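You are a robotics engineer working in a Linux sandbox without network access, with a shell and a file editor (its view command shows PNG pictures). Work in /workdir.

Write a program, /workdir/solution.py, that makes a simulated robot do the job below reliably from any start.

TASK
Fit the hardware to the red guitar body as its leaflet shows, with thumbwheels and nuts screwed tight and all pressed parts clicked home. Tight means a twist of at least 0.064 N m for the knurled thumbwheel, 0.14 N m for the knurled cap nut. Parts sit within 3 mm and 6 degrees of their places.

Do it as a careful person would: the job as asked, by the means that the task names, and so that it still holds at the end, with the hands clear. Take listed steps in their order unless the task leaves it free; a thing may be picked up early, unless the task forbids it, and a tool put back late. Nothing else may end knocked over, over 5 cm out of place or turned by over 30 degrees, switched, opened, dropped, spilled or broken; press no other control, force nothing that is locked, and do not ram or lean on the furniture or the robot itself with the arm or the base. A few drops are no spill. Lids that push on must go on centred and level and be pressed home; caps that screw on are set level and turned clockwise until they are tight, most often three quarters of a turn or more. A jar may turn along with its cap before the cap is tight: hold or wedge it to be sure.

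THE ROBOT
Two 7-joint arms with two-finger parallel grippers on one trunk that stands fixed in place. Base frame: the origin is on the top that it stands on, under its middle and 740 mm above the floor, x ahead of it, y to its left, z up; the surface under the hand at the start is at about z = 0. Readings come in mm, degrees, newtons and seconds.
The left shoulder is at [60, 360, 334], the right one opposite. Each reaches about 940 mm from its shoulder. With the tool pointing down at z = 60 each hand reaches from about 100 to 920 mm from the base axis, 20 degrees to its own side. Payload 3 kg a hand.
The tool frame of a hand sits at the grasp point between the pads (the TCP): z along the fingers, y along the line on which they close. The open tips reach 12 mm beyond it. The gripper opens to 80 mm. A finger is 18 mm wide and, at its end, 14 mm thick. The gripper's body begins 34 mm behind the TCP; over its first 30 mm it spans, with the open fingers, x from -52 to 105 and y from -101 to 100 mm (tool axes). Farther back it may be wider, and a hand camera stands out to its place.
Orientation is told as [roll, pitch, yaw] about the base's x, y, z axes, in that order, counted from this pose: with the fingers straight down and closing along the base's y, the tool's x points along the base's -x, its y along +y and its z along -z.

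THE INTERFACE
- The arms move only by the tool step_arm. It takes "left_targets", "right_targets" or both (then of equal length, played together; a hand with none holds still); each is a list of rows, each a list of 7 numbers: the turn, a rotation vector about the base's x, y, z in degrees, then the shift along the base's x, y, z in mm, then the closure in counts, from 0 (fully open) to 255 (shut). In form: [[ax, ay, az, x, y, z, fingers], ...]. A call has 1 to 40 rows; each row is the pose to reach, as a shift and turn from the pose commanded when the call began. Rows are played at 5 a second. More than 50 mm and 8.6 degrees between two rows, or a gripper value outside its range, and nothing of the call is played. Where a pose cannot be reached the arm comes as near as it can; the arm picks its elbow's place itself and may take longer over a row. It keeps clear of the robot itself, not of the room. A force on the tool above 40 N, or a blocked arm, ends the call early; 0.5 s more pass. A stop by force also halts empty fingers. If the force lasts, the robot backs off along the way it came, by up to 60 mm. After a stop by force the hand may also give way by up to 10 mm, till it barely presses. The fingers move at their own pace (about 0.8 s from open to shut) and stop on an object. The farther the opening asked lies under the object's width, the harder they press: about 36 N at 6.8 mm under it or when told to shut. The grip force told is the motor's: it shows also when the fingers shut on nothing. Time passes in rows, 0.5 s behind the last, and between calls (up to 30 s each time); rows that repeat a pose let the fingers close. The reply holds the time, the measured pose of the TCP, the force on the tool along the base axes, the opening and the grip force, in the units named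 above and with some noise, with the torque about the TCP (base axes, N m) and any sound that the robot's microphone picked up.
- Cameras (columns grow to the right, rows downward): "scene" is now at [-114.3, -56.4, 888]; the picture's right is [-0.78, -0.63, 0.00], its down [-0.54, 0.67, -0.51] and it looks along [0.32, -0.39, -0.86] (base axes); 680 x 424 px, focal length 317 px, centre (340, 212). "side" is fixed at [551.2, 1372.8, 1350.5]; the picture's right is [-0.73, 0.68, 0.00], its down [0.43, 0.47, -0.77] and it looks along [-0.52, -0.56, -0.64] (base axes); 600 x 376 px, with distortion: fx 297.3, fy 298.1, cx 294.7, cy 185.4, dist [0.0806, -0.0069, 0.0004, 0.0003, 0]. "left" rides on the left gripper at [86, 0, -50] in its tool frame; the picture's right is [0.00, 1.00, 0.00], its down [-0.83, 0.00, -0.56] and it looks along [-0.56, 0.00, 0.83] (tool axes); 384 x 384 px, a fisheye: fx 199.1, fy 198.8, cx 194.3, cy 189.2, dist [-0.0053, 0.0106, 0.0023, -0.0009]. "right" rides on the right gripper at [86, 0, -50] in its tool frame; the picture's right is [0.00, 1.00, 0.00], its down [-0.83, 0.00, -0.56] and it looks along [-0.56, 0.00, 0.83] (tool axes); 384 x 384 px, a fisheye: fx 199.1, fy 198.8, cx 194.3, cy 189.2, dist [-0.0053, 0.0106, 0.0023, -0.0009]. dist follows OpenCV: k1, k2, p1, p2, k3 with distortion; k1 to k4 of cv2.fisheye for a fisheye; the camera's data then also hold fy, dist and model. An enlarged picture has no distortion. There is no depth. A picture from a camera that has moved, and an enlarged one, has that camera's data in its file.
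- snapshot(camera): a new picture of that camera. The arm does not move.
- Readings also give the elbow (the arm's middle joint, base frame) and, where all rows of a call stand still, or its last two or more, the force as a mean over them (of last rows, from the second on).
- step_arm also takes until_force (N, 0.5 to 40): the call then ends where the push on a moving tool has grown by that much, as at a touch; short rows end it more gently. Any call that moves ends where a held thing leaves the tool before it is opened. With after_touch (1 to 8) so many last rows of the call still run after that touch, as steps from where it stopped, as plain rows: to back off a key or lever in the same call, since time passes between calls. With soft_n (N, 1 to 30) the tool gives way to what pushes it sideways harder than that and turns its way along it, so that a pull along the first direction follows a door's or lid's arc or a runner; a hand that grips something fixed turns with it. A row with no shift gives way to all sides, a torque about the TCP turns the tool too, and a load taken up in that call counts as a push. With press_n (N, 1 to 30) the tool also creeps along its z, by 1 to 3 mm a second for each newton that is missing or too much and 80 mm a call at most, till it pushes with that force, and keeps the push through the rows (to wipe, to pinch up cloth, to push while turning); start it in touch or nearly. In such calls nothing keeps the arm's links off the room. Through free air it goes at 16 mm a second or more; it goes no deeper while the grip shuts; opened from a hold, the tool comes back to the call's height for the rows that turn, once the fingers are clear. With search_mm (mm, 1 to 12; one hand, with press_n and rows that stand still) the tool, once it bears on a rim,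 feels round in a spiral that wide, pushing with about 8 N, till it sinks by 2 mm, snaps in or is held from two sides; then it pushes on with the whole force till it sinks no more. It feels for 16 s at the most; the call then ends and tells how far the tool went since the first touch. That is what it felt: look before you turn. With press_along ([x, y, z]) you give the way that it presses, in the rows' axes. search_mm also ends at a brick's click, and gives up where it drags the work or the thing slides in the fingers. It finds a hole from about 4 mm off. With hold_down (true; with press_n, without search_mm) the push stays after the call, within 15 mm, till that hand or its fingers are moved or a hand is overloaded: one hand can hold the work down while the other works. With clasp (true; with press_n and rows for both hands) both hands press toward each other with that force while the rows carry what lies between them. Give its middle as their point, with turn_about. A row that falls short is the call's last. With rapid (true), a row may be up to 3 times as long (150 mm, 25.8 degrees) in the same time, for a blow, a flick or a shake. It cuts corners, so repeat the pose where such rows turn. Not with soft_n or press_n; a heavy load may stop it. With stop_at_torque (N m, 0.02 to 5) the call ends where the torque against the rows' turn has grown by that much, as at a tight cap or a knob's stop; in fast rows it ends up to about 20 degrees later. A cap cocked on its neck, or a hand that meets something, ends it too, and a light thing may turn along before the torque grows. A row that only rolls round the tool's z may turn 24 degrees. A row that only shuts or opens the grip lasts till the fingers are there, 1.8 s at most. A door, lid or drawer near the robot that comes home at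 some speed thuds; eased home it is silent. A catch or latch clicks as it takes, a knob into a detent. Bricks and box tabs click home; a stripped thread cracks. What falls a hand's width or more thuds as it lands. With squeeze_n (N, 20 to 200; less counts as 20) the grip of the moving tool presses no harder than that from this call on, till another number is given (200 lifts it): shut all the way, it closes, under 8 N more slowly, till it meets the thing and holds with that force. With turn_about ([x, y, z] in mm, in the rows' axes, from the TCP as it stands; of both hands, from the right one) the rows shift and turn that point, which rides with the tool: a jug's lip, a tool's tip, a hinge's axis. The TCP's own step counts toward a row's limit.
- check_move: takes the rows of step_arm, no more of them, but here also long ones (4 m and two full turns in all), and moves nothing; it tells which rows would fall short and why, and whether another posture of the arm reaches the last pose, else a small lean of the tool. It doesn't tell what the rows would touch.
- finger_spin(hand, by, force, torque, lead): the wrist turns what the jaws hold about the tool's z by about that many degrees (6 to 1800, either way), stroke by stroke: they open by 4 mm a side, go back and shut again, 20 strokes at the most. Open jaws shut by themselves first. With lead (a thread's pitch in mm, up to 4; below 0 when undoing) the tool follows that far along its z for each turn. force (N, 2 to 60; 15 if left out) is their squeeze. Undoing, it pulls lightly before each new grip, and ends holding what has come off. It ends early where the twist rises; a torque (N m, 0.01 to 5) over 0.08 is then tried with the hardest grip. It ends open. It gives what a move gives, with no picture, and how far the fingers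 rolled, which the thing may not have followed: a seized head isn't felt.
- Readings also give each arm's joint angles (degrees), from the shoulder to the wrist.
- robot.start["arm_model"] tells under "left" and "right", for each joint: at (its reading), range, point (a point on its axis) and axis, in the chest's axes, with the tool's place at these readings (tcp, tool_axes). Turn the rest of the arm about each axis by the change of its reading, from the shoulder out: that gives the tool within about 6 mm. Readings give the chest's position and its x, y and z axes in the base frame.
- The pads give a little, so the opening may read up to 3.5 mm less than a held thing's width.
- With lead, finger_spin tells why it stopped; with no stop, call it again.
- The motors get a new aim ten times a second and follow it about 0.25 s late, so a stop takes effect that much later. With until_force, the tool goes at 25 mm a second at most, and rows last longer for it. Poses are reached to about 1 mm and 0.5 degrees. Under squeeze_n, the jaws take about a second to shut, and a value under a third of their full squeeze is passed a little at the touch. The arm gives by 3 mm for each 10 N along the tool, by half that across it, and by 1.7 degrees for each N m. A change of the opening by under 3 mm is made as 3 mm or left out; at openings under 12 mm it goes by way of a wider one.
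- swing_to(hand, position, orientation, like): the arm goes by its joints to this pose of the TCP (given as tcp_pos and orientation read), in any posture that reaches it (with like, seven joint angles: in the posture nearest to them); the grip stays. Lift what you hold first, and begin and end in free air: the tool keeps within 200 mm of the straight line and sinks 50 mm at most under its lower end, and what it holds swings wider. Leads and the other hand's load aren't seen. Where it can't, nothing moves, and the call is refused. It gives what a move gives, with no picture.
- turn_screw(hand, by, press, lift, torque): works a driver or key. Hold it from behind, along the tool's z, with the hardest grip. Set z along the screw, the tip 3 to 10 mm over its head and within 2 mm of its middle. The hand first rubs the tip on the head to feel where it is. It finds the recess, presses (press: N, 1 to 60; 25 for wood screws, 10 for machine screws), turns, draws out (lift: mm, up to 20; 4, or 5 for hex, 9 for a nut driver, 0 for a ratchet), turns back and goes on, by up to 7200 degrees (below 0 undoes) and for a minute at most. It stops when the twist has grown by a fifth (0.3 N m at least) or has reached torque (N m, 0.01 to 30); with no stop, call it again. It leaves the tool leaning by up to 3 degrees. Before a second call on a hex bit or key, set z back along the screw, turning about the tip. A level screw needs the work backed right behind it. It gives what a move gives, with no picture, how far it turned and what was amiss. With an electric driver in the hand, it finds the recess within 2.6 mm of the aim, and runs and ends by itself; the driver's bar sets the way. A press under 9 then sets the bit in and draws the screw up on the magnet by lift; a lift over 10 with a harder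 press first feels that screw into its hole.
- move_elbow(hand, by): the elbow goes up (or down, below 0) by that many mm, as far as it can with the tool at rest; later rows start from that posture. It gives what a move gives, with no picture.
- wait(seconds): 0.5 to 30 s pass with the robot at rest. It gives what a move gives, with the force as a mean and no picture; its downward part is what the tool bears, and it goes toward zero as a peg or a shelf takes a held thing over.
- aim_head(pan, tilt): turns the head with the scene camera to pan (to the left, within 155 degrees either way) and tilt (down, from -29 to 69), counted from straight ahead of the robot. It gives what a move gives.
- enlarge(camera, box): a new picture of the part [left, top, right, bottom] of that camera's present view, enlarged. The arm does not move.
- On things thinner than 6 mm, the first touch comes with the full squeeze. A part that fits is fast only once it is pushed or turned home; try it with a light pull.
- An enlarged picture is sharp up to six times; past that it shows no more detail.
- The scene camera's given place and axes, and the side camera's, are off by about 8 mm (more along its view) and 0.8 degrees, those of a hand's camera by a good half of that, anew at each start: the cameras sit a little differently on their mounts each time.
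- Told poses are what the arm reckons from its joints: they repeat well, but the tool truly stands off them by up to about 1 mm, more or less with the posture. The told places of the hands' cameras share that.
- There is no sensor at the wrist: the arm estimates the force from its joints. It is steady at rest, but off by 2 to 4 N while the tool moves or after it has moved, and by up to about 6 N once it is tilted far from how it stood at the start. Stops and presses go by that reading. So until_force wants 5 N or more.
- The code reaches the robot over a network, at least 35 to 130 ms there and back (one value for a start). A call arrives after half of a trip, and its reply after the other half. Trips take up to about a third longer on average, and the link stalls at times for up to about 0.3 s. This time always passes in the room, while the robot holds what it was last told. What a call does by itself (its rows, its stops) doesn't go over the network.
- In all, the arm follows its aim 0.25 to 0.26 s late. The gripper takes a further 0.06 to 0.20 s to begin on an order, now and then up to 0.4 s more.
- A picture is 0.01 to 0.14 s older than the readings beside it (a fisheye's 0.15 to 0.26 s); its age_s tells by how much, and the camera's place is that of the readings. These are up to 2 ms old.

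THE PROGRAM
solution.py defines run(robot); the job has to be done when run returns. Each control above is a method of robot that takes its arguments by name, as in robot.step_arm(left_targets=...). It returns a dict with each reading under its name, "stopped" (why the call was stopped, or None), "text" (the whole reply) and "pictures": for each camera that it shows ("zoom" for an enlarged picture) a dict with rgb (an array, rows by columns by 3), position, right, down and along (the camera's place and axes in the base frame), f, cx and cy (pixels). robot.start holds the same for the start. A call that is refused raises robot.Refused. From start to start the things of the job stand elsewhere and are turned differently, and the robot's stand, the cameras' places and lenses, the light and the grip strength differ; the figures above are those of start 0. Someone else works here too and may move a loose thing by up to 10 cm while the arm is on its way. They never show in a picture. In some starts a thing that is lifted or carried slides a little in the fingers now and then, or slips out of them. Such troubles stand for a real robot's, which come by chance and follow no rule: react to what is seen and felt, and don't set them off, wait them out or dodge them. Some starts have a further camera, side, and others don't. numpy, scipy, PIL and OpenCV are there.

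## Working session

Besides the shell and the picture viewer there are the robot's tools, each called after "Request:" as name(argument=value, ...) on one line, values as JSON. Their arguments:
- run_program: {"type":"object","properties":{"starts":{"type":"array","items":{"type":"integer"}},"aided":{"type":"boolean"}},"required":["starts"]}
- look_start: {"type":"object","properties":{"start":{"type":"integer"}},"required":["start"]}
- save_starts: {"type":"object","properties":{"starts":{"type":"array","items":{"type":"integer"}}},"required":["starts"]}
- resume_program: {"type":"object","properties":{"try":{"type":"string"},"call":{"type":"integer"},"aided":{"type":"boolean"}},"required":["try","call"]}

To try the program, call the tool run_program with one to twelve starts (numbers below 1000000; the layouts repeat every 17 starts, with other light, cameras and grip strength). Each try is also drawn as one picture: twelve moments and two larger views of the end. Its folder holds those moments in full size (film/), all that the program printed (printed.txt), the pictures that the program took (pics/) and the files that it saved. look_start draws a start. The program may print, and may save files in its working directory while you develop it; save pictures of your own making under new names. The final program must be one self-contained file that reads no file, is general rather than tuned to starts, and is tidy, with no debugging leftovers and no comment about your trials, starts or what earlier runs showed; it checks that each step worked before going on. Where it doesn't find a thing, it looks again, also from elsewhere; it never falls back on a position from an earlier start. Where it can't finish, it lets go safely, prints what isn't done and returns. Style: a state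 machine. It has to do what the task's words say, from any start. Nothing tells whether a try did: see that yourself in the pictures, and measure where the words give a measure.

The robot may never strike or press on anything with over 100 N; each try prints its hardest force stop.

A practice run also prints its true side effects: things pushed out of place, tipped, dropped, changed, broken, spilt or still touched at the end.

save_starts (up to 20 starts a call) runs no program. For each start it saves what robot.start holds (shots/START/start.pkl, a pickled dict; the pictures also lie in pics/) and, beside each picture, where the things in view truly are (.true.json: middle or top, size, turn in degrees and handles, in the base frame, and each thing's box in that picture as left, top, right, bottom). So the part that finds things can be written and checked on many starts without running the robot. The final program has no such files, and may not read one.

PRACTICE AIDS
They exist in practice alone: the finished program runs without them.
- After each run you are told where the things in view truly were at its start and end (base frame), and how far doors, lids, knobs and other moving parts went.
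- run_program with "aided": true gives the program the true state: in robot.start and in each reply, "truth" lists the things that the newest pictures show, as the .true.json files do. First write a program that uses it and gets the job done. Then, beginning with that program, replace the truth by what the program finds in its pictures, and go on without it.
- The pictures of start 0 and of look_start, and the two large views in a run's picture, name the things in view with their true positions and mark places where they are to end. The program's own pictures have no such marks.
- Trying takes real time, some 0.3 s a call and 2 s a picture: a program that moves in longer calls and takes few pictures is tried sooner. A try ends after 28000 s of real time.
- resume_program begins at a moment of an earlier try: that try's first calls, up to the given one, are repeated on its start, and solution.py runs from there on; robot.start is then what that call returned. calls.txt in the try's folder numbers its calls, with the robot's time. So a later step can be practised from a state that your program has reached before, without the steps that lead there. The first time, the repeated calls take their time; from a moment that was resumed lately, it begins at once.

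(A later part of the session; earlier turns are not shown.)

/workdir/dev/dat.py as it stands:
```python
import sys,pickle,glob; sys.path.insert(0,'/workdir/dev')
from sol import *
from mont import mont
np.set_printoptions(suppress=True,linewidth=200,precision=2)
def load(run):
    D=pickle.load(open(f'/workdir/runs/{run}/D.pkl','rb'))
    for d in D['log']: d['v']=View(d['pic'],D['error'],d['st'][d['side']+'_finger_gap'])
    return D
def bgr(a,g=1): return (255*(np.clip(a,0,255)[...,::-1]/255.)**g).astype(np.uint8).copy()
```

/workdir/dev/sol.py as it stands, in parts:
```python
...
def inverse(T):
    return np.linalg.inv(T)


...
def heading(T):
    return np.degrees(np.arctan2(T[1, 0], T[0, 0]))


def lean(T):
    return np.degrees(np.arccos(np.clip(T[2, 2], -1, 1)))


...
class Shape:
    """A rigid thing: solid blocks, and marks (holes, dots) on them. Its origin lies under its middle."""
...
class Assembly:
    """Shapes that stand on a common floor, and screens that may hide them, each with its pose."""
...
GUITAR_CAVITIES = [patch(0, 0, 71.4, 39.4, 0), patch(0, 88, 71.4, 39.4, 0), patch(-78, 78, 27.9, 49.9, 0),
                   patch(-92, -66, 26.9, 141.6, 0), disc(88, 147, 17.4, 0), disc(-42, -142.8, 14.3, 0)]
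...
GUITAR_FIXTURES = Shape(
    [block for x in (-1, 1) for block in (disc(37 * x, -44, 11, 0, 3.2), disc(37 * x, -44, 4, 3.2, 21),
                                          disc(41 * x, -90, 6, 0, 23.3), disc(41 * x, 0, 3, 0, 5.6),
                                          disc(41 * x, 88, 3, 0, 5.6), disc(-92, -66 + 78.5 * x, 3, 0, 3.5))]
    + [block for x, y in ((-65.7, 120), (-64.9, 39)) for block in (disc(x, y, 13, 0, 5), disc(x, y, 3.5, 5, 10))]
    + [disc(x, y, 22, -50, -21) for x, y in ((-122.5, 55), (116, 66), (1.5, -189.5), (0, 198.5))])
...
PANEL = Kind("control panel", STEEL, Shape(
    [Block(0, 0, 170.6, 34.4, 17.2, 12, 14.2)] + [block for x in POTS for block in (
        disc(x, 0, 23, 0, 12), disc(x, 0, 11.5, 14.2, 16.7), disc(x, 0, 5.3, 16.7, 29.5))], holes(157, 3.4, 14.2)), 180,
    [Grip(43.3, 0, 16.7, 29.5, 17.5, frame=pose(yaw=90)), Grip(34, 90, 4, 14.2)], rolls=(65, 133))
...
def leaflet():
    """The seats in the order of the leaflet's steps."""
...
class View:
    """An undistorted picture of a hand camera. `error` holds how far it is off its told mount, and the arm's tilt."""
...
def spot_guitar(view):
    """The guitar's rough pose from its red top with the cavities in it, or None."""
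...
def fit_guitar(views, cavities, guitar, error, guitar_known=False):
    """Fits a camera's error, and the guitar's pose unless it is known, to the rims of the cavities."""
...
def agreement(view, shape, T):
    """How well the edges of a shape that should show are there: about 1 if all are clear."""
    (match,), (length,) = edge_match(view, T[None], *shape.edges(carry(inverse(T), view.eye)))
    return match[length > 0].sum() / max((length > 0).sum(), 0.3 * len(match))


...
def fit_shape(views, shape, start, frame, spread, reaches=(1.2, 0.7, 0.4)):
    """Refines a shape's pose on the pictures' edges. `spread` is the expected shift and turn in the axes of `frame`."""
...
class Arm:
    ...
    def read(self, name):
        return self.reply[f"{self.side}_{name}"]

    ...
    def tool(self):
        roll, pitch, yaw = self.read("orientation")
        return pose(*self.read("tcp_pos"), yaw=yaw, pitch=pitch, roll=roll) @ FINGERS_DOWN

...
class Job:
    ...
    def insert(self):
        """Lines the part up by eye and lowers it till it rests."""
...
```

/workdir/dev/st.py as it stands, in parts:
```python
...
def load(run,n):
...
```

View /workdir/runs/044_start801/film.png

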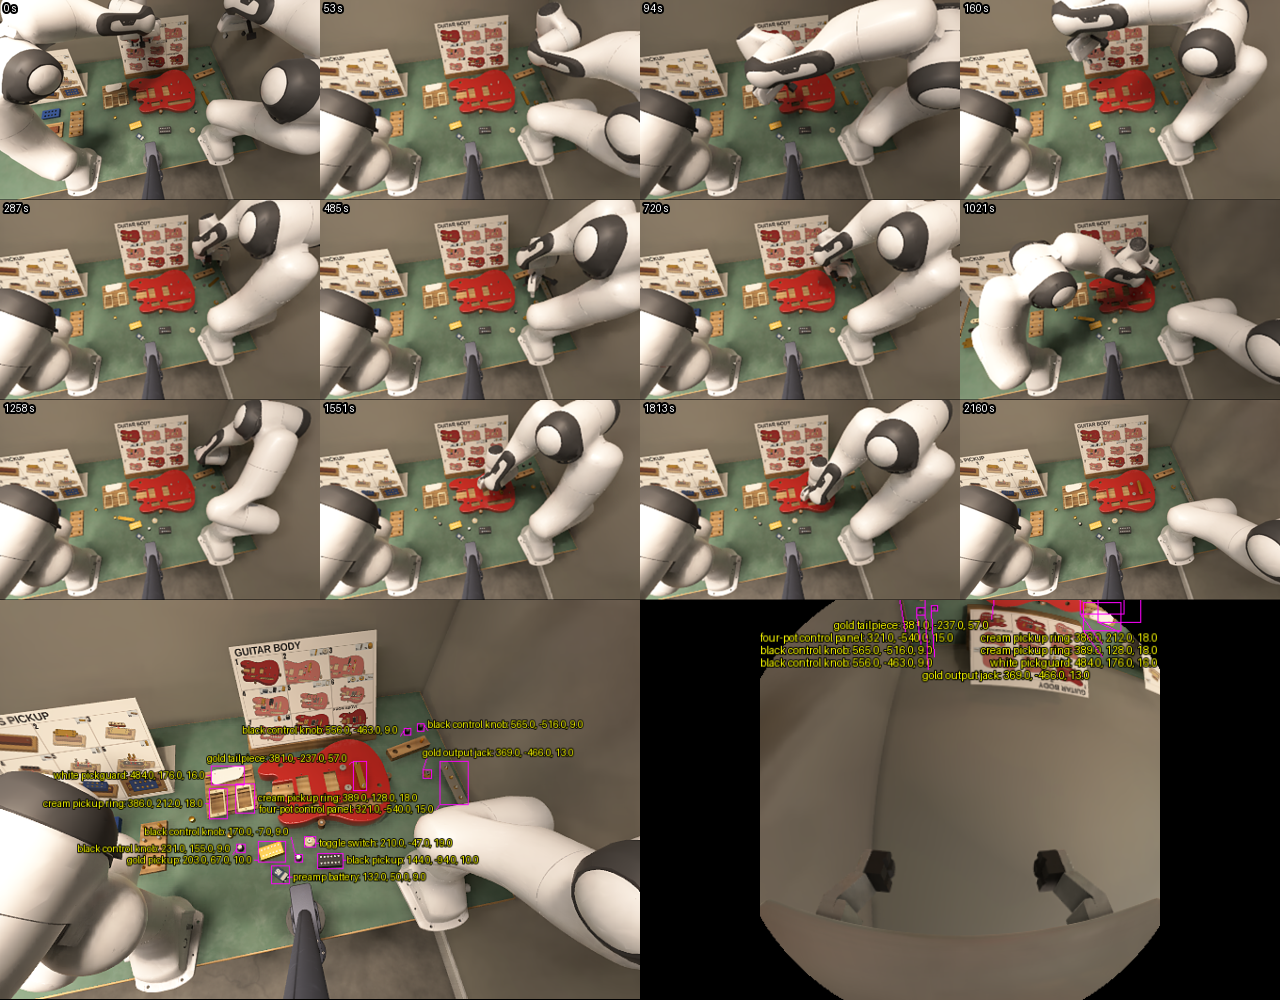

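```bash
cd /workdir; cat > dev/pz.py <<'E'
# montage of a pure run's zoom pictures: RUN first last [step] [size]
import sys,glob,json,cv2,numpy as np
run,a,b=sys.argv[1],int(sys.argv[2]),int(sys.argv[3]); step=int(sys.argv[4]) if len(sys.argv)>4 else 1; size=int(sys.argv[5]) if len(sys.argv)>5 else 160
fs=sorted(glob.glob('/workdir/runs/%s/pics/*_zoom.png'%run),key=lambda f:int(f.split('/')[-1].split('_')[0]))
calls=[l.split() for l in open('/workdir/runs/%s/calls.txt'%run) if 'enlarge' in l]
ims=[]
for f,c in zip(fs,calls):
    if a<=int(c[0])<=b:
        p=json.load(open(f[:-4]+'.json')); im=cv2.resize(cv2.imread(f),(size,size),interpolation=cv2.INTER_AREA)
        cv2.putText(im,'%s %ss'%(c[0],c[1].split('.')[0]),(2,10),0,.36,(0,255,255),1); cv2.putText(im,'%d,%d,%d'%tuple(p['position']),(2,size-4),0,.36,(0,255,255),1); ims.append(im)
ims=ims[::step]; w=1600//size; ims+=[np.zeros_like(ims[0])]*(-len(ims)%w)
cv2.imwrite('/workdir/pics/g1.png',np.vstack([np.hstack(ims[k:k+w]) for k in range(0,len(ims),w)])); print(len(fs),len(calls),len(ims))
E
python3 dev/pz.py 044_start803 3080 3411 1 200; awk '$1>3080' runs/044_start803/calls.txt | awk '{printf "%s:%s:%s ", $1,int($2),substr($4,1,2)}' | fold -w 4000
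```

```text
485 485 56
3081:4802:en 3082:4803:sw 3083:4804:sw 3084:4805:sw 3085:4806:sw 3086:4808:sw 3087:4809:sw 3088:4810:wa 3089:4810:en 3090:4813:sw 3091:4814:wa 3092:4816:st 3093:4817:wa 3094:4817:en 3095:4818:st 3096:4819:wa 3097:4820:en 3098:4820:st 3099:4821:wa 3100:4822:st 3101:4823:wa 3102:4824:st 3103:4825:wa 3104:4826:st 3105:4828:st 3106:4829:wa 3107:4830:st 3108:4831:wa 3109:4831:en 3110:4833:st 3111:4835:sw 3112:4838:sw 3113:4839:wa 3114:4840:st 3115:4841:wa 3116:4842:st 3117:4843:wa 3118:4844:st 3119:4845:wa 3120:4845:en 3121:4846:en 3122:4847:st 3123:4848:wa 3124:4849:st 3125:4850:wa 3126:4851:st 3127:4852:wa 3128:4852:st 3129:4856:st 3130:4857:wa 3131:4858:st 3132:4859:st 3133:4860:st 3134:4862:wa 3135:4862:en 3136:4862:en 3137:4863:st 3138:4865:sw 3139:4866:wa 3140:4867:en 3141:4870:sw 3142:4871:sw 3143:4872:sw 3144:4874:wa 3145:4875:st 3146:4877:wa 3147:4877:en 3148:4878:st 3149:4879:wa 3150:4879:en 3151:4880:st 3152:4881:wa 3153:4882:st 3154:4883:wa 3155:4884:st 3156:4885:wa 3157:4886:st 3158:4888:st 3159:4889:wa 3160:4890:st 3161:4891:wa 3162:4891:en 3163:4893:st 3164:4895:sw 3165:4896:sw 3166:4898:sw 3167:4899:sw 3168:4900:sw 3169:4903:sw 3170:4904:wa 3171:4904:st 3172:4906:wa 3173:4906:en 3174:4906:en 3175:4907:st 3176:4908:wa 3177:4909:st 3178:4910:wa 3179:4911:st 3180:4912:wa 3181:4913:st 3182:4916:st 3183:4918:st 3184:4920:st 3185:4921:wa 3186:4922:st 3187:4923:st 3188:4925:st 3189:4926:st 3190:4927:wa 3191:4927:en 3192:4928:en 3193:4929:st 3194:4930:sw 3195:4932:sw 3196:4934:sw 3197:4935:wa 3198:4936:en 3199:4937:sw 3200:4939:sw 3201:4940:wa 3202:4941:st 3203:4942:wa 3204:4942:en 3205:4943:st 3206:4945:wa 3207:4945:en 3208:4946:st 3209:4947:wa 3210:4948:st 3211:4949:wa 3212:4950:st 3213:4951:wa 3214:4951:st 3215:4953:st 3216:4954:wa 3217:4955:st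 3218:4957:wa 3219:4957:en 3220:4959:st 3221:4960:sw 3222:4962:sw 3223:4964:sw 3224:4965:sw 3225:4967:sw 3226:4968:wa 3227:4969:st 3228:4970:wa 3229:4971:st 3230:4972:wa 3231:4972:en 3232:4972:en 3233:4973:st 3234:4974:wa 3235:4975:st 3236:4976:wa 3237:4977:st 3238:4978:wa 3239:4979:st 3240:4981:st 3241:4982:st 3242:4986:st 3243:4989:st 3244:4991:st 3245:4992:wa 3246:4993:st 3247:4994:st 3248:4996:st 3249:4997:st 3250:4998:wa 3251:4998:en 3252:4999:en 3253:5000:st 3254:5002:sw 3255:5004:sw 3256:5006:sw 3257:5007:wa 3258:5007:en 3259:5010:sw 3260:5011:wa 3261:5013:st 3262:5014:wa 3263:5014:en 3264:5015:st 3265:5016:st 3266:5019:sw 3267:5020:wa 3268:5020:en 3269:5021:st 3270:5023:sw 3271:5024:wa 3272:5024:en 3273:5026:sw 3274:5027:wa 3275:5027:en 3276:5029:sw 3277:5030:wa 3278:5031:en 3279:5033:sw 3280:5035:sw 3281:5036:sw 3282:5037:sw 3283:5039:sw 3284:5040:sw 3285:5041:wa 3286:5041:en 3287:5046:sw 3288:5048:sw 3289:5049:sw 3290:5050:sw 3291:5052:sw 3292:5053:wa 3293:5055:st 3294:5056:wa 3295:5057:en 3296:5058:st 3297:5059:wa 3298:5059:en 3299:5060:st 3300:5061:wa 3301:5062:st 3302:5063:wa 3303:5064:st 3304:5065:wa 3305:5066:st 3306:5067:st 3307:5068:wa 3308:5069:st 3309:5071:wa 3310:5071:en 3311:5073:st 3312:5074:sw 3313:5076:sw 3314:5077:sw 3315:5078:sw 3316:5080:sw 3317:5081:sw 3318:5083:sw 3319:5084:wa 3320:5085:st 3321:5086:wa 3322:5086:en 3323:5086:en 3324:5087:st 3325:5088:wa 3326:5089:st 3327:5090:wa 3328:5091:st 3329:5092:wa 3330:5093:st 3331:5096:st 3332:5098:st 3333:5100:st 3334:5102:wa 3335:5103:st 3336:5104:st 3337:5105:st 3338:5106:st 3339:5107:wa 3340:5107:en 3341:5108:en 3342:5109:st 3343:5110:sw 3344:5112:sw 3345:5114:sw 3346:5116:wa 3347:5116:en 3348:5119:sw 3349:5120:wa 3350:5121:st 3351:5122:wa 3352:5122:en 3353:5123:st 3354:5124:wa 3355:5125:en 3356:5125:st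 3357:5126:wa 3358:5128:st 3359:5129:wa 3360:5130:st 3361:5132:wa 3362:5132:en 3363:5134:st 3364:5136:sw 3365:5138:sw 3366:5139:sw 3367:5142:sw 3368:5143:wa 3369:5144:st 3370:5145:wa 3371:5145:en 3372:5145:en 3373:5146:st 3374:5147:wa 3375:5148:st 3376:5149:wa 3377:5150:st 3378:5152:wa 3379:5152:st 3380:5155:st 3381:5157:st 3382:5160:st 3383:5161:wa 3384:5162:st 3385:5163:st 3386:5165:st 3387:5166:st 3388:5167
:wa 3389:5167:en 3390:5168:en 3391:5169:st 3392:5170:st 3393:5173:sw 3394:5175:sw 3395:5177:sw 3396:5178:wa 3397:5179:st 3398:5180:wa 3399:5181:st 3400:5182:wa 3401:5185:st 3402:5186:wa 3403:5187:st 3404:5188:st 3405:5189:wa 3406:5189:en 3407:5190:en 3408:5193:sw 3409:5195:sw 3410:5196:wa 
```

View /workdir/pics/g1.png

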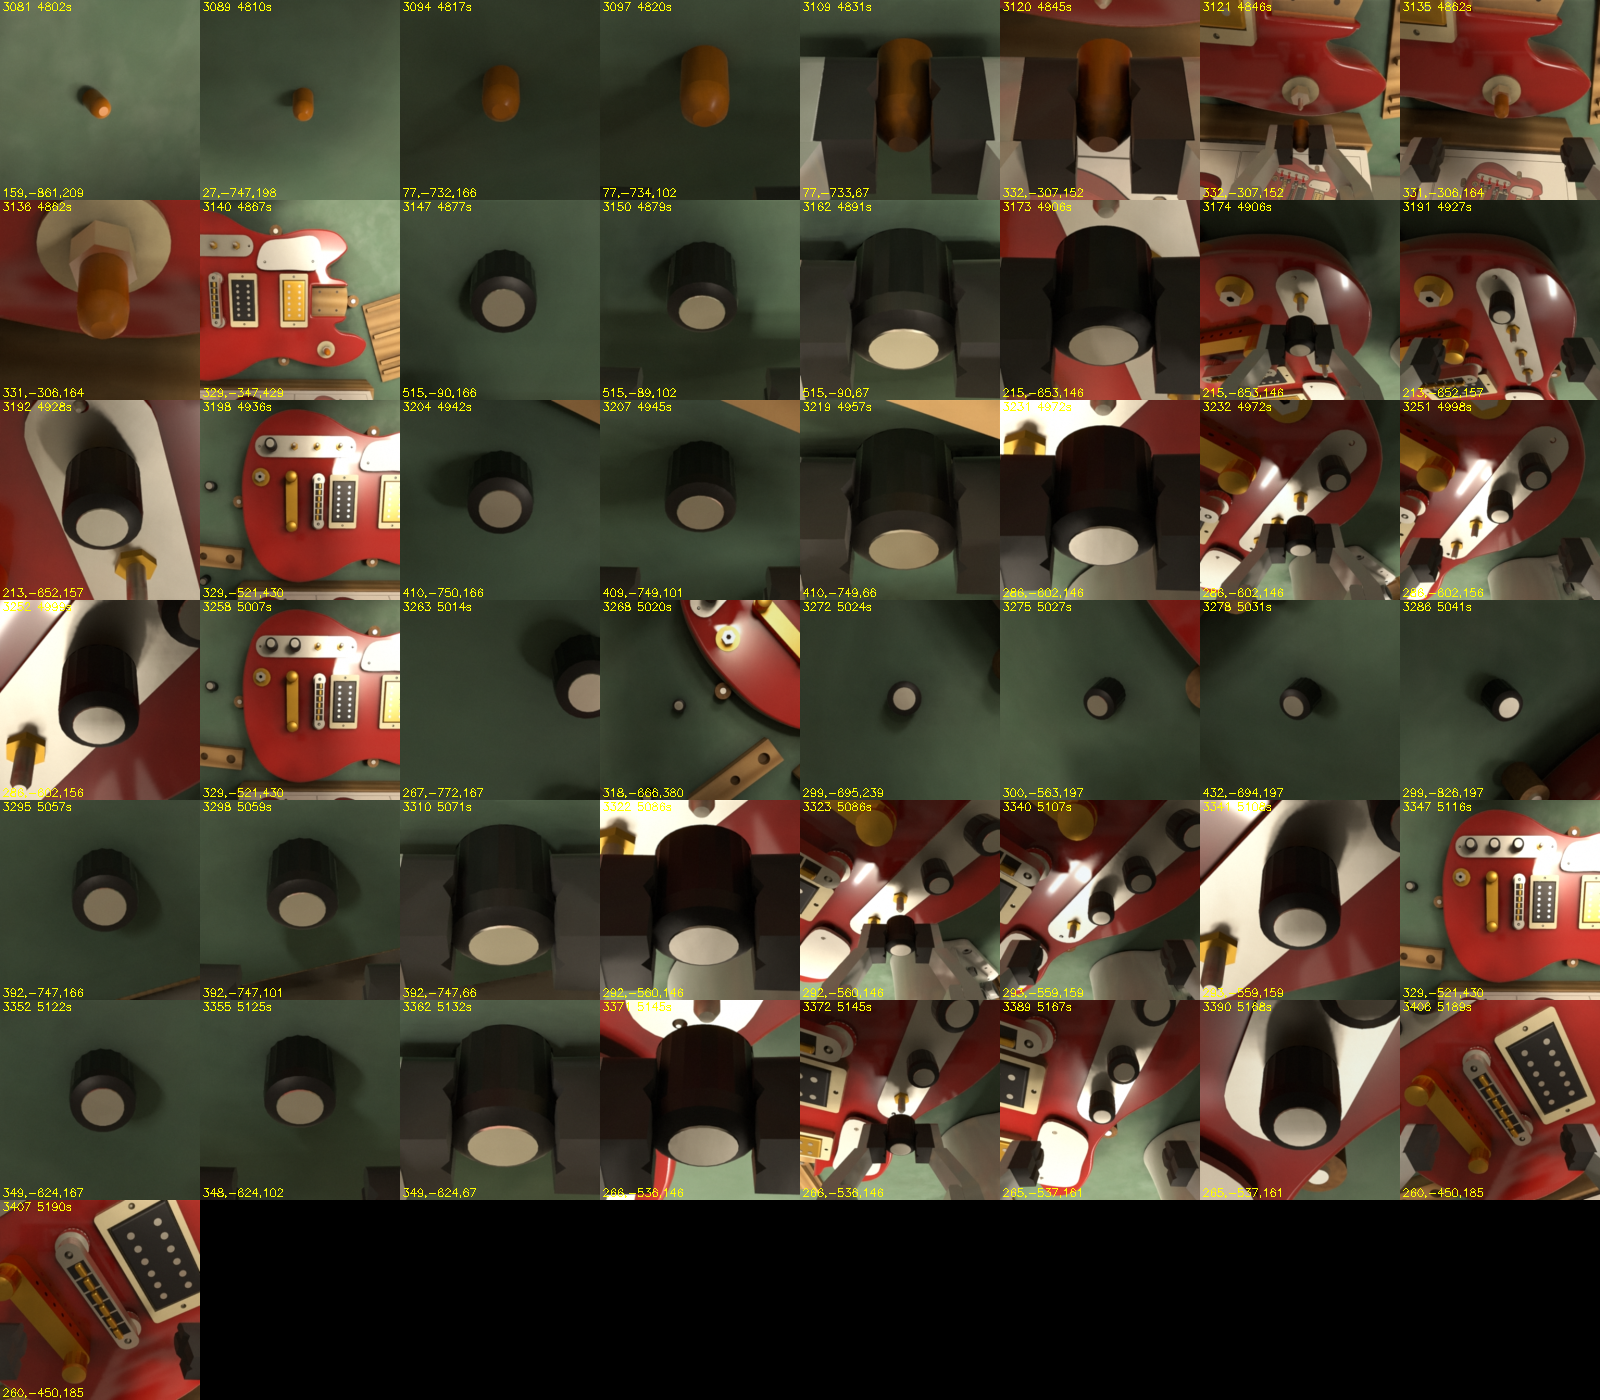

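```bash
cd /workdir; cat > dev/pv.py <<'E'
# views of a pure run by call number
import sys,glob,json,functools; sys.path.insert(0,'/workdir/dev')
from sol import *
from pfit import draw
np.set_printoptions(suppress=True,linewidth=200,precision=2)
CAMERA = np.array([[0, -0.8269, -0.5623, 86.2], [1, 0, 0, 0], [0, -0.5623, 0.8269, -50.85], [0, 0, 0, 1]])
@functools.cache
def index(run):
    fs=sorted(glob.glob('/workdir/runs/%s/pics/*_zoom.png'%run),key=lambda f:int(f.split('/')[-1].split('_')[0]))
    return dict(zip([int(l.split()[0]) for l in open('/workdir/runs/%s/calls.txt'%run) if 'enlarge' in l],fs))
def zoom(run,n,error=np.zeros(8),gap=80):
    f=index(run)[n]; p=json.load(open(f[:-4]+'.json')); p['rgb']=cv2.imread(f)[...,::-1].copy()
    v=View(p,CAMERA,error,gap,np.zeros(4,np.float32)); v.n=n; return v
def calibrated(run):
    vs=[zoom(run,n) for n in list(index(run))[:7]]
    G,e,_=fit_guitar(vs[:1],GUITAR_CAVITIES,spot_guitar(vs[0]),np.zeros(8)); return fit_guitar(vs,GUITAR_CAVITIES,G,e)
E
cat > dev/t77.py <<'E'
import sys; sys.path.insert(0,'/workdir/dev')
from pv import *
run='044_start803'; G,e,s=calibrated(run); print(G[:3,3],heading(G),e,s); seats=leaflet(); ims=[]
for n,gap in ((3174,20),(3191,70),(3232,20),(3251,70),(3323,20),(3340,70),(3372,20),(3389,70)):
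    v=zoom(run,n,e,gap); place=seats[14].pose
    scene=Assembly([(Shape(GUITAR_FIXTURES.blocks[:-4], GUITAR_CAVITIES), np.eye(4))]+[(s.kind.shape,s.pose) for s in seats[:14]],[])
    g=fit_shape([v],scene,G,G@place,(1,1,.7,.1,.1,.2)); T=fit_shape([v],PANEL.shape,g@place,g@place,(.1,.1,3,.5,.5,.1),(2,1.2,.7,.4))
    D=inverse(g@place)@T; print(n,(g-G)[:3,3],D[:3,3],Rotation.from_matrix(D[:3,:3]).as_rotvec(degrees=True),round(agreement(v,PANEL.shape,T),2),v.tool[:3,3],round(180-lean(v.tool),1))
    ims.append(cv2.resize(v.rgb[...,::-1],(400,400)))
cv2.imwrite('pics/g1.png',np.vstack([np.hstack(ims[0::2]),np.hstack(ims[1::2])]))
E
python3 dev/t77.py; python3 - <<'E'
import re,glob
# force after the relaxing move in RELEASE, by run
for f in sorted(glob.glob('/workdir/runs/042_*/tap.txt')):
    L=open(f).read().split('\n'); out=[]
    for i,l in enumerate(L):
        if l=='== RELEASE' and 'press_n' in L[i-1]:
            F=[re.search(r'F\[([^\]]*)\]',x) for x in L[i+1:i+4]]; g=[re.search(r' gap([\d.]+)',x) for x in L[i+1:i+4]]
            if all(F) and all(g) and 18<float(g[0].group(1))<21: out.append('%s>%s'%tuple('(%s)'%','.join('%.0f'%float(y) for y in x.group(1).split(',')) for x in F[:2]))
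    print(f.split('/')[-2],' '.join(out))
E
```

```text
[ 329.37 -446.85   50.  ] 0.018996134199350072 [ 0.63 -1.76 -0.12  0.25  0.23 -0.14 -0.12  0.12] 0.9671314741035857
3174 [-0.1   0.5   0.27] [ 0.02  0.04 -0.12] [-0.34 -0.12 -0.08] 0.54 [ 237.68 -570.     95.57] 0.0
3191 [-0.5   0.12  0.32] [ 0.01 -0.05  0.36] [ 0.12 -0.1  -0.11] 0.7 [ 236.28 -569.4   106.43] 0.0
3232 [-0.28  0.34  0.38] [0.01 0.02 0.28] [-0.09  0.12 -0.02] 0.58 [ 237.53 -531.44   95.38] 0.0
3251 [-0.6   0.58  0.21] [ 0.04 -0.03  0.56] [ 0.01  0.38 -0.08] 0.51 [ 237.19 -531.72  106.81] 0.5
3323 [-0.03  0.5  -0.21] [-0.02  0.    0.81] [ 0.08  0.02 -0.02] 0.5 [ 237.73 -493.87   95.23] 0.0
3340 [-0.2   0.46 -0.15] [-0.03  0.04  1.95] [ 0.01 -0.15  0.05] 0.4 [ 237.58 -493.84  108.77] 0.3
3372 [-0.7  -0.56  0.36] [-0.01  0.04  1.36] [-0.19 -0.09  0.04] 0.52 [ 237.41 -455.83   95.25] 0.0
3389 [-1.04 -0.55  0.77] [0.   0.01 0.83] [-0.03 -0.24  0.01] 0.44 [ 236.26 -456.6   110.41] 0.0
042_start614 (-2,0,14)>(-0,2,-4) (-1,0,14)>(-1,1,-2) (-3,3,11)>(0,5,-1)
042_start616 
042_start617 (-1,-3,8)>(-1,-5,3)
042_start618 
042_start619 (-6,1,12)>(-2,0,4)
042_start620 (-2,0,9)>(-2,-0,-1) (-2,0,10)>(-1,0,-0) (-2,-0,21)>(-1,2,-12)
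042_start621 (-5,1,18)>(-4,1,4) (-3,2,20)>(-2,0,-1) (-7,-1,22)>(-5,-2,-4)
042_start622 (1,2,20)>(3,2,-4) (-1,-1,22)>(1,1,-8) (0,0,8)>(2,-3,-2)
042_start623 
042_start626 
042_start627 (2,3,20)>(4,2,-0) (1,4,12)>(2,3,-1)
042_start628 (-2,5,20)>(1,-1,1) (-1,0,21)>(1,-1,2)
```

```bash
cd /workdir; python3 - <<'E'
import re,glob,collections,numpy as np
d=collections.defaultdict(list)
for f in glob.glob('/workdir/runs/04[0-4]_*/log.txt')+glob.glob('/workdir/runs/03[5-9]_*/log.txt')+glob.glob('/workdir/runs/044_*/printed.txt'):
    for m in re.finditer(r'the ([a-z ]+) is fitted \(([-+.\d]+) mm, ([-.\d]+)',open(f).read()): d[m.group(1)].append(float(m.group(2)))
for k,v in d.items(): print(k,len(v),np.sort(v)[:3],np.median(v),np.sort(v)[-8:])
E
awk '$4=="enlarge"{print $1,int($2)}' runs/044_start802/calls.txt | tail -130 | head -3; python3 dev/pz.py 044_start802 1440 1800 1 160
```

```text
tailpiece 52 [-0.4 -0.4 -0.3] 0.0 [0.3 0.3 0.3 0.3 0.3 0.4 0.4 6.7]
thumbwheel 81 [-0.4 -0.3 -0.2] 0.1 [0.3 0.3 0.3 0.3 0.4 0.4 0.4 0.5]
bridge 38 [-0.3 -0.2 -0.2] 0.1 [0.2 0.3 0.3 0.3 0.3 0.3 0.3 0.3]
cap nut 59 [-0.5 -0.4 -0.4] 0.0 [0.1 0.1 0.1 0.1 0.2 0.2 0.4 0.4]
battery 31 [-1.2 -1.2 -1.1] -0.1 [0.2 0.2 0.2 0.5 0.5 0.5 0.5 0.7]
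black pickup 33 [-2.2 -2.  -2. ] -1.5 [-1.2 -1.2 -1.1 -1.1 -1.1 -0.9 -0.7  0.5]
gold pickup 37 [-1.9 -1.9 -1.9] -1.2 [-0.7 -0.7 -0.7 -0.6 -0.6 -0.5 -0.5 -0.5]
pickguard 36 [0.1 0.1 0.2] 0.3 [0.4 0.4 0.5 0.5 0.5 0.5 1.1 1.1]
pickup ring 61 [ 0. -0.  0.] 0.2 [0.4 0.4 0.4 0.4 0.4 0.5 0.5 0.5]
toggle switch 27 [0. 0. 0.] 0.1 [0.2 0.2 0.2 0.2 0.3 0.3 0.3 1. ]
output jack 23 [-0.2 -0.1 -0.1] 0.2 [0.2 0.2 0.2 0.2 0.3 0.3 0.3 0.5]
control panel 30 [-0.3 -0.3 -0.2] 0.0 [0.1 0.1 0.2 0.2 0.2 0.2 0.3 0.3]
switch cap 26 [-0.6 -0.3 -0.2] -0.1 [-0.  -0.  -0.  -0.   0.1  0.1  0.1  0.4]
knob 95 [-0.2 -0.1 -0.1] 0.1 [0.4 0.4 0.4 0.7 0.7 0.7 1.  1. ]
1221 2179
1222 2179
1229 2188
286 286 60
```

View /workdir/pics/g1.png

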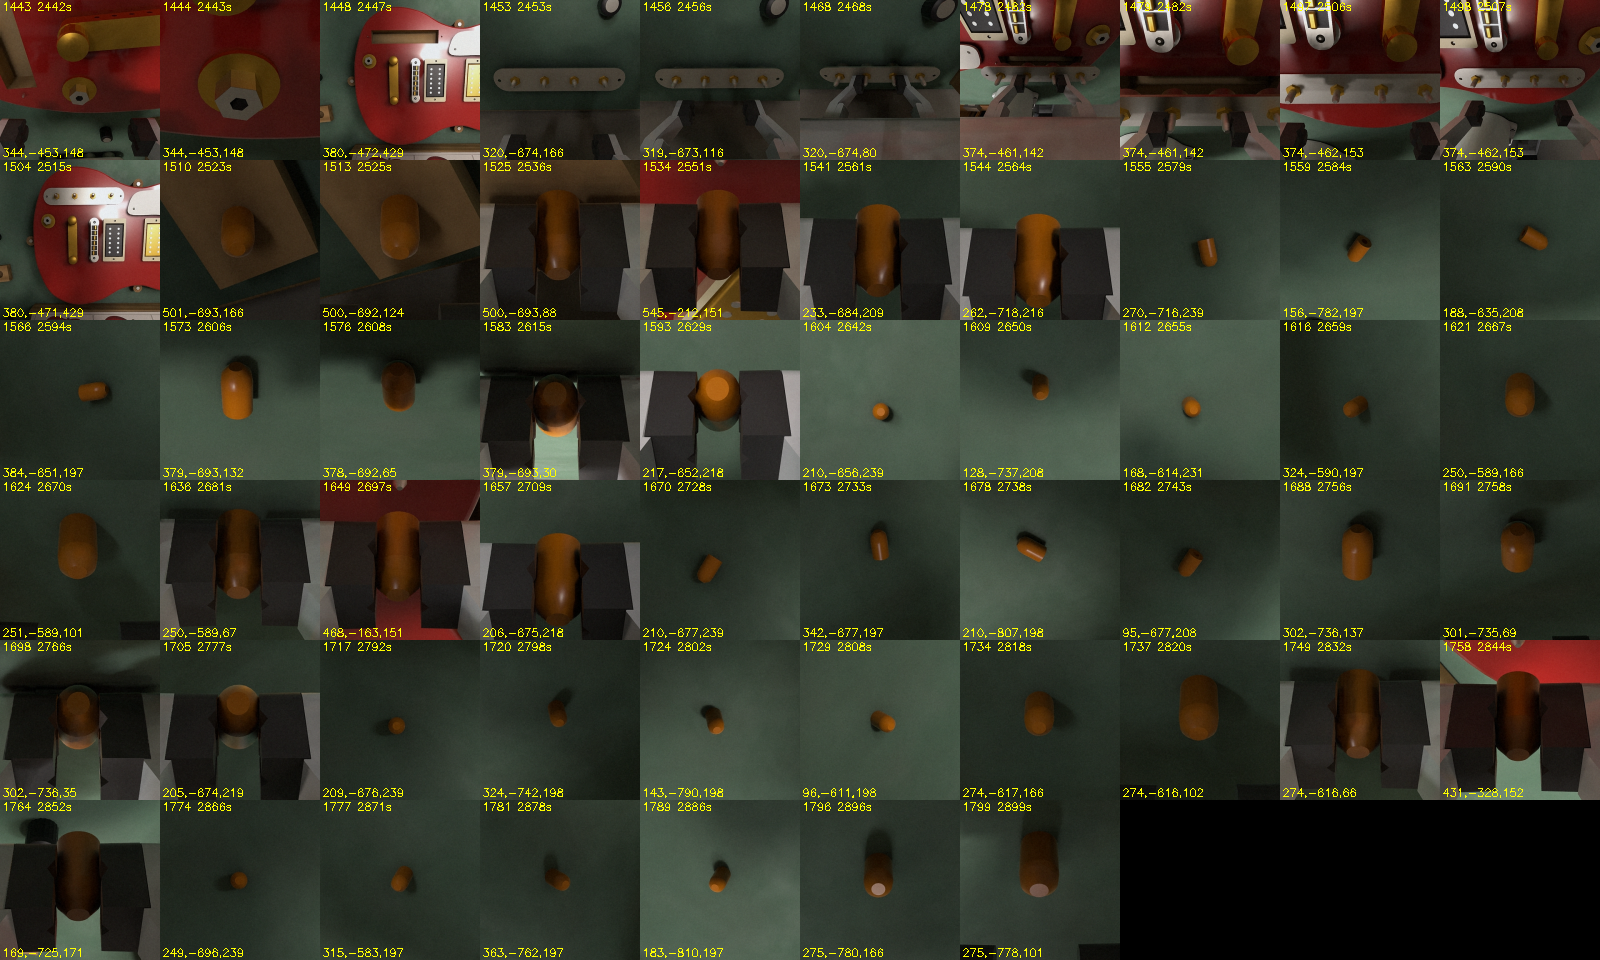

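```bash
cd /workdir; cat src/20_shape.py | sed -n 60,195p; grep -n "switch cap" runs/04[0-3]_*/log.txt runs/03[5-9]_*/log.txt | grep -v "\] \|fitted" | cut -c1-160 | head -20; grep -h "turned by\|shifted in" runs/04[0-3]_*/log.txt runs/03[5-9]_*/log.txt | sed 's/by [0-9]* degrees//' | sort | uniq -c
```

```text
def spaced(corners, spacing):
    """Points along a closed line through the corners, and the line's directions there."""
    points, tangents = [], []
    for a, b in zip(corners, np.roll(corners, -1, 0)):
        count = max(1, round(np.linalg.norm(b - a) / spacing))
        points.append(a + (np.arange(count)[:, None] + 0.5) / count * (b - a))
        tangents.append(np.tile(unit(b - a), (count, 1)))
    return np.vstack(points), np.vstack(tangents)


def disc(x, y, diameter, foot, top=None):
    return Block(x, y, diameter, diameter, diameter / 2, foot, foot if top is None else top)


def patch(x, y, length, width, z):
    return Block(x, y, length, width, 0, z, z)


def at_height(points, z):
    return np.c_[points, np.full(len(points), float(z))]


def box_skin(low, high, spacing):
    """Points on the faces of a box."""
    axes = [np.linspace(a, b, int(np.ceil((b - a) / spacing)) + 1) for a, b in zip(low, high)]
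    points = np.stack(np.meshgrid(*axes), -1).reshape(-1, 3)
    return points[((points == low) | (points == high)).any(1)]


def hand_boxes(gap):
    """The gripper's body, its camera and, last, its fingers, as boxes in the tool frame."""
    boxes = [((-14, -93, -40), (14, 93, -34)), ((-20, -102, -160), (20, 102, -40)), ((-32, -45, -115), (32, 45, -75)),
             ((-52, -18, -90), (-20, 18, -45)), ((20, -14, -100), (105, 14, -58)), ((72, -14, -85), (95, 14, -48.7))]
    for half_width, inner, outer, back, front in ((9, 0, 14.5, -6, 12), (9, 8, 20, -14, -6), (10, 10, 27, -34, -14)):
        boxes.append(((-half_width, gap / 2 + inner, back), (half_width, gap / 2 + outer, front)))
        boxes.append(((-half_width, -gap / 2 - outer, back), (half_width, -gap / 2 - inner, front)))
    return np.array(boxes, float)


@cache
def hand_skin():
    """Points on one shut finger, and on those faces of the hand and the wrist that may meet something."""
    boxes = hand_boxes(0)
    body = [box_skin(np.maximum(low, (-200, -200, high[2] - 25)), high, 13) for low, high in boxes[:-6]]
    wrist = [at_height(disc(0, 0, 100, 0).outline(15)[0], z) for z in (-110, -160, -210)]
    return np.vstack([box_skin(low, high, 6.1) for low, high in boxes[-6::2]]), np.vstack(body + wrist)


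@dataclass
class Shape:
    """A rigid thing: solid blocks, and marks (holes, dots) on them. Its origin lies under its middle."""
    blocks: list
    marks: list = field(default_factory=list)

    def __post_init__(self):
        self.outlines = [(block, *block.outline(max(1.0, min(block.length, block.width, 30) / 12)))
                         for block in self.blocks + self.marks]

    @cached_property
    def corners(self):
        """Points on the upper and lower rims of all its blocks and marks."""
        return np.vstack([at_height(rim[::2], z) for block, rim, _ in self.outlines for z in {block.foot, block.top}])

    def hides(self, points, eye):
        rays = points[:, None] + np.geomspace(0.6, 90, 30)[:, None] * unit(eye - points)[:, None]
        return np.any([block.holds(rays).any(1) for block in self.blocks] or [np.zeros(len(points))], 0)

    def edges(self, eye):
        """Points and tangents of the edges that an eye sees, all in the shape's own frame."""
        points, tangents = [], []
        for block, rim, normals in self.outlines:
            along, facing = at_height(normals[:, ::-1] * (-1, 1), 0), dot(eye[:2] - rim, normals) > 0
            for z in {block.foot, block.top}:
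                in_view = facing | (z == block.top < eye[2]) | (z == block.foot > eye[2])
                points.append(at_height(rim[in_view], z))
                tangents.append(along[in_view])
            steep = eye[2] > 0.5 * np.hypot(*eye[:2])
            if block.top - block.foot > 3 and (block.corner > 3 or not steep):
                for spot in block.tangent_points(eye):
                    points.append(np.array([(*spot, z) for z in np.arange(block.foot + 1, block.top - 0.9, 1.2)]))
                    tangents.append(np.tile(UP, (len(points[-1]), 1)))
        points, tangents = np.vstack(points), np.vstack(tangents)
        hidden = self.hides(points, eye)
        return points[~hidden], tangents[~hidden]


class DomedShape(Shape):
    """A round block with a smooth dome on it, which is given by a few rings. The dome shows only in the outline."""

    def __init__(self, block, rings, marks):
        super().__init__([block], rings + marks)
        self.ends = Shape([], marks + [disc(0, 0, block.width, 0)]).outlines

    def edges(self, eye):
        rays = unit(self.corners - eye)
        flat = rays @ np.linalg.svd(eye[None])[2][1:].T
        hull = self.corners[cv2.convexHull(np.float32(flat), returnPoints=False)[:, 0]]
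        points, tangents = spaced(hull, max(1, self.blocks[0].width / 12))
        for mark, rim, normals in self.ends:
            if (eye[2] - mark.top) * (mark.top - 1) > 0:
                shown = (dot(eye[:2] - rim, normals) > 0) | (mark.width < self.blocks[0].width)
                points = np.r_[points, at_height(rim[shown], mark.top)]
                tangents = np.r_[tangents, at_height(normals[shown, ::-1] * (-1, 1), 0)]
        return points, tangents


class TippedShape(Shape):
    """A shape that lies in the pose `lie`. Its edges are the true ones; its only block is a box round it."""

    def __init__(self, box, shape, lie):
        super().__init__([box])
        self.shape, self.lie = shape, lie

    def hides(self, points, eye):
        return self.shape.hides(carry(inverse(self.lie), points), carry(inverse(self.lie), eye))

    def edges(self, eye):
        points, tangents = self.shape.edges(carry(inverse(self.lie), eye))
        return carry(self.lie, points), tangents @ self.lie[:3, :3].T


@dataclass
class Assembly:
    """Shapes that stand on a common floor, and screens that may hide them, each with its pose."""
    members: list
    screens: list

    def edges(self, eye):
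        found = [(T, *shape.edges(carry(inverse(T), eye))) for shape, T in self.members]
        points = np.vstack([carry(T, points) for T, points, _ in found])
        tangents = np.vstack([tangents @ T[:3, :3].T for T, _, tangents in found])
        shown = points[:, 2] > -0.1
        for shape, T in self.members + self.screens:
            shown[shown] = ~shape.hides(carry(inverse(T), points[shown]), carry(inverse(T), eye))
        return points[shown], tangents[shown]
runs/040_start410/log.txt:110:TEST switch cap
runs/040_start410/log.txt:122:SET_DOWN (switch cap): it has slipped out of the fingers
runs/040_start410/log.txt:127:The switch cap lies tipped by 90 degrees.
runs/040_start412/log.txt:5:TEST switch cap
runs/040_start412/log.txt:17:SET_DOWN (switch cap): it has slipped out of the fingers
runs/040_start412/log.txt:22:The switch cap lies tipped by 90 degrees.
runs/040_start412/log.txt:34:The switch cap lies tipped by 90 degrees.
runs/040_start414/log.txt:201:TEST switch cap
runs/040_start414/log.txt:213:SET_DOWN (switch cap): it has slipped out of the fingers
runs/040_start414/log.txt:218:The switch cap lies tipped by 90 degrees.
runs/040_start414/log.txt:230:The switch cap lies tipped by 90 degrees.
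runs/040_start418/log.txt:25:TEST switch cap
runs/040_start418/log.txt:37:SET_DOWN (switch cap): it has slipped out of the fingers
runs/040_start420/log.txt:168:TEST switch cap
runs/040_start420/log.txt:180:SET_DOWN (switch cap): it has slipped out of the fingers
runs/040_start420/log.txt:185:The switch cap lies tipped by 90 degrees.
runs/040_start420/log.txt:193:PICK (switch cap): the hand did not get down to it
runs/040_start420/log.txt:199:The switch cap lies tipped by 90 degrees.
runs/040_start420/log.txt:207:PICK (switch cap): the hand did not get down to it
runs/040_start420/log.txt:214:The switch cap lies tipped by 90 degrees.
      2 INSERT (battery): it has turned  in the fingers
      1 INSERT (black pickup): it has turned  in the fingers
      2 INSERT (cap nut): it has shifted in the fingers
      2 INSERT (cap nut): it has turned  in the fingers
      1 INSERT (control panel): it has turned  in the fingers
      7 INSERT (output jack): it has shifted in the fingers
      1 INSERT (switch cap): it has turned  in the fingers
      6 INSERT (thumbwheel): it has shifted in the fingers
      1 RAKE (bridge): it has turned  in the fingers
      1 RAKE (tailpiece): it has turned  in the fingers
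      1 SET_DOWN (battery): it has turned  in the fingers
      1 SET_DOWN (bridge): it has turned  in the fingers
      2 SET_DOWN (output jack): it has turned  in the fingers
      1 SET_DOWN (tailpiece): it has turned  in the fingers
```

```bash
cd /workdir; python3 dev/pz.py 044_start803 2600 3080 1 133
```

```text
485 485 72
```

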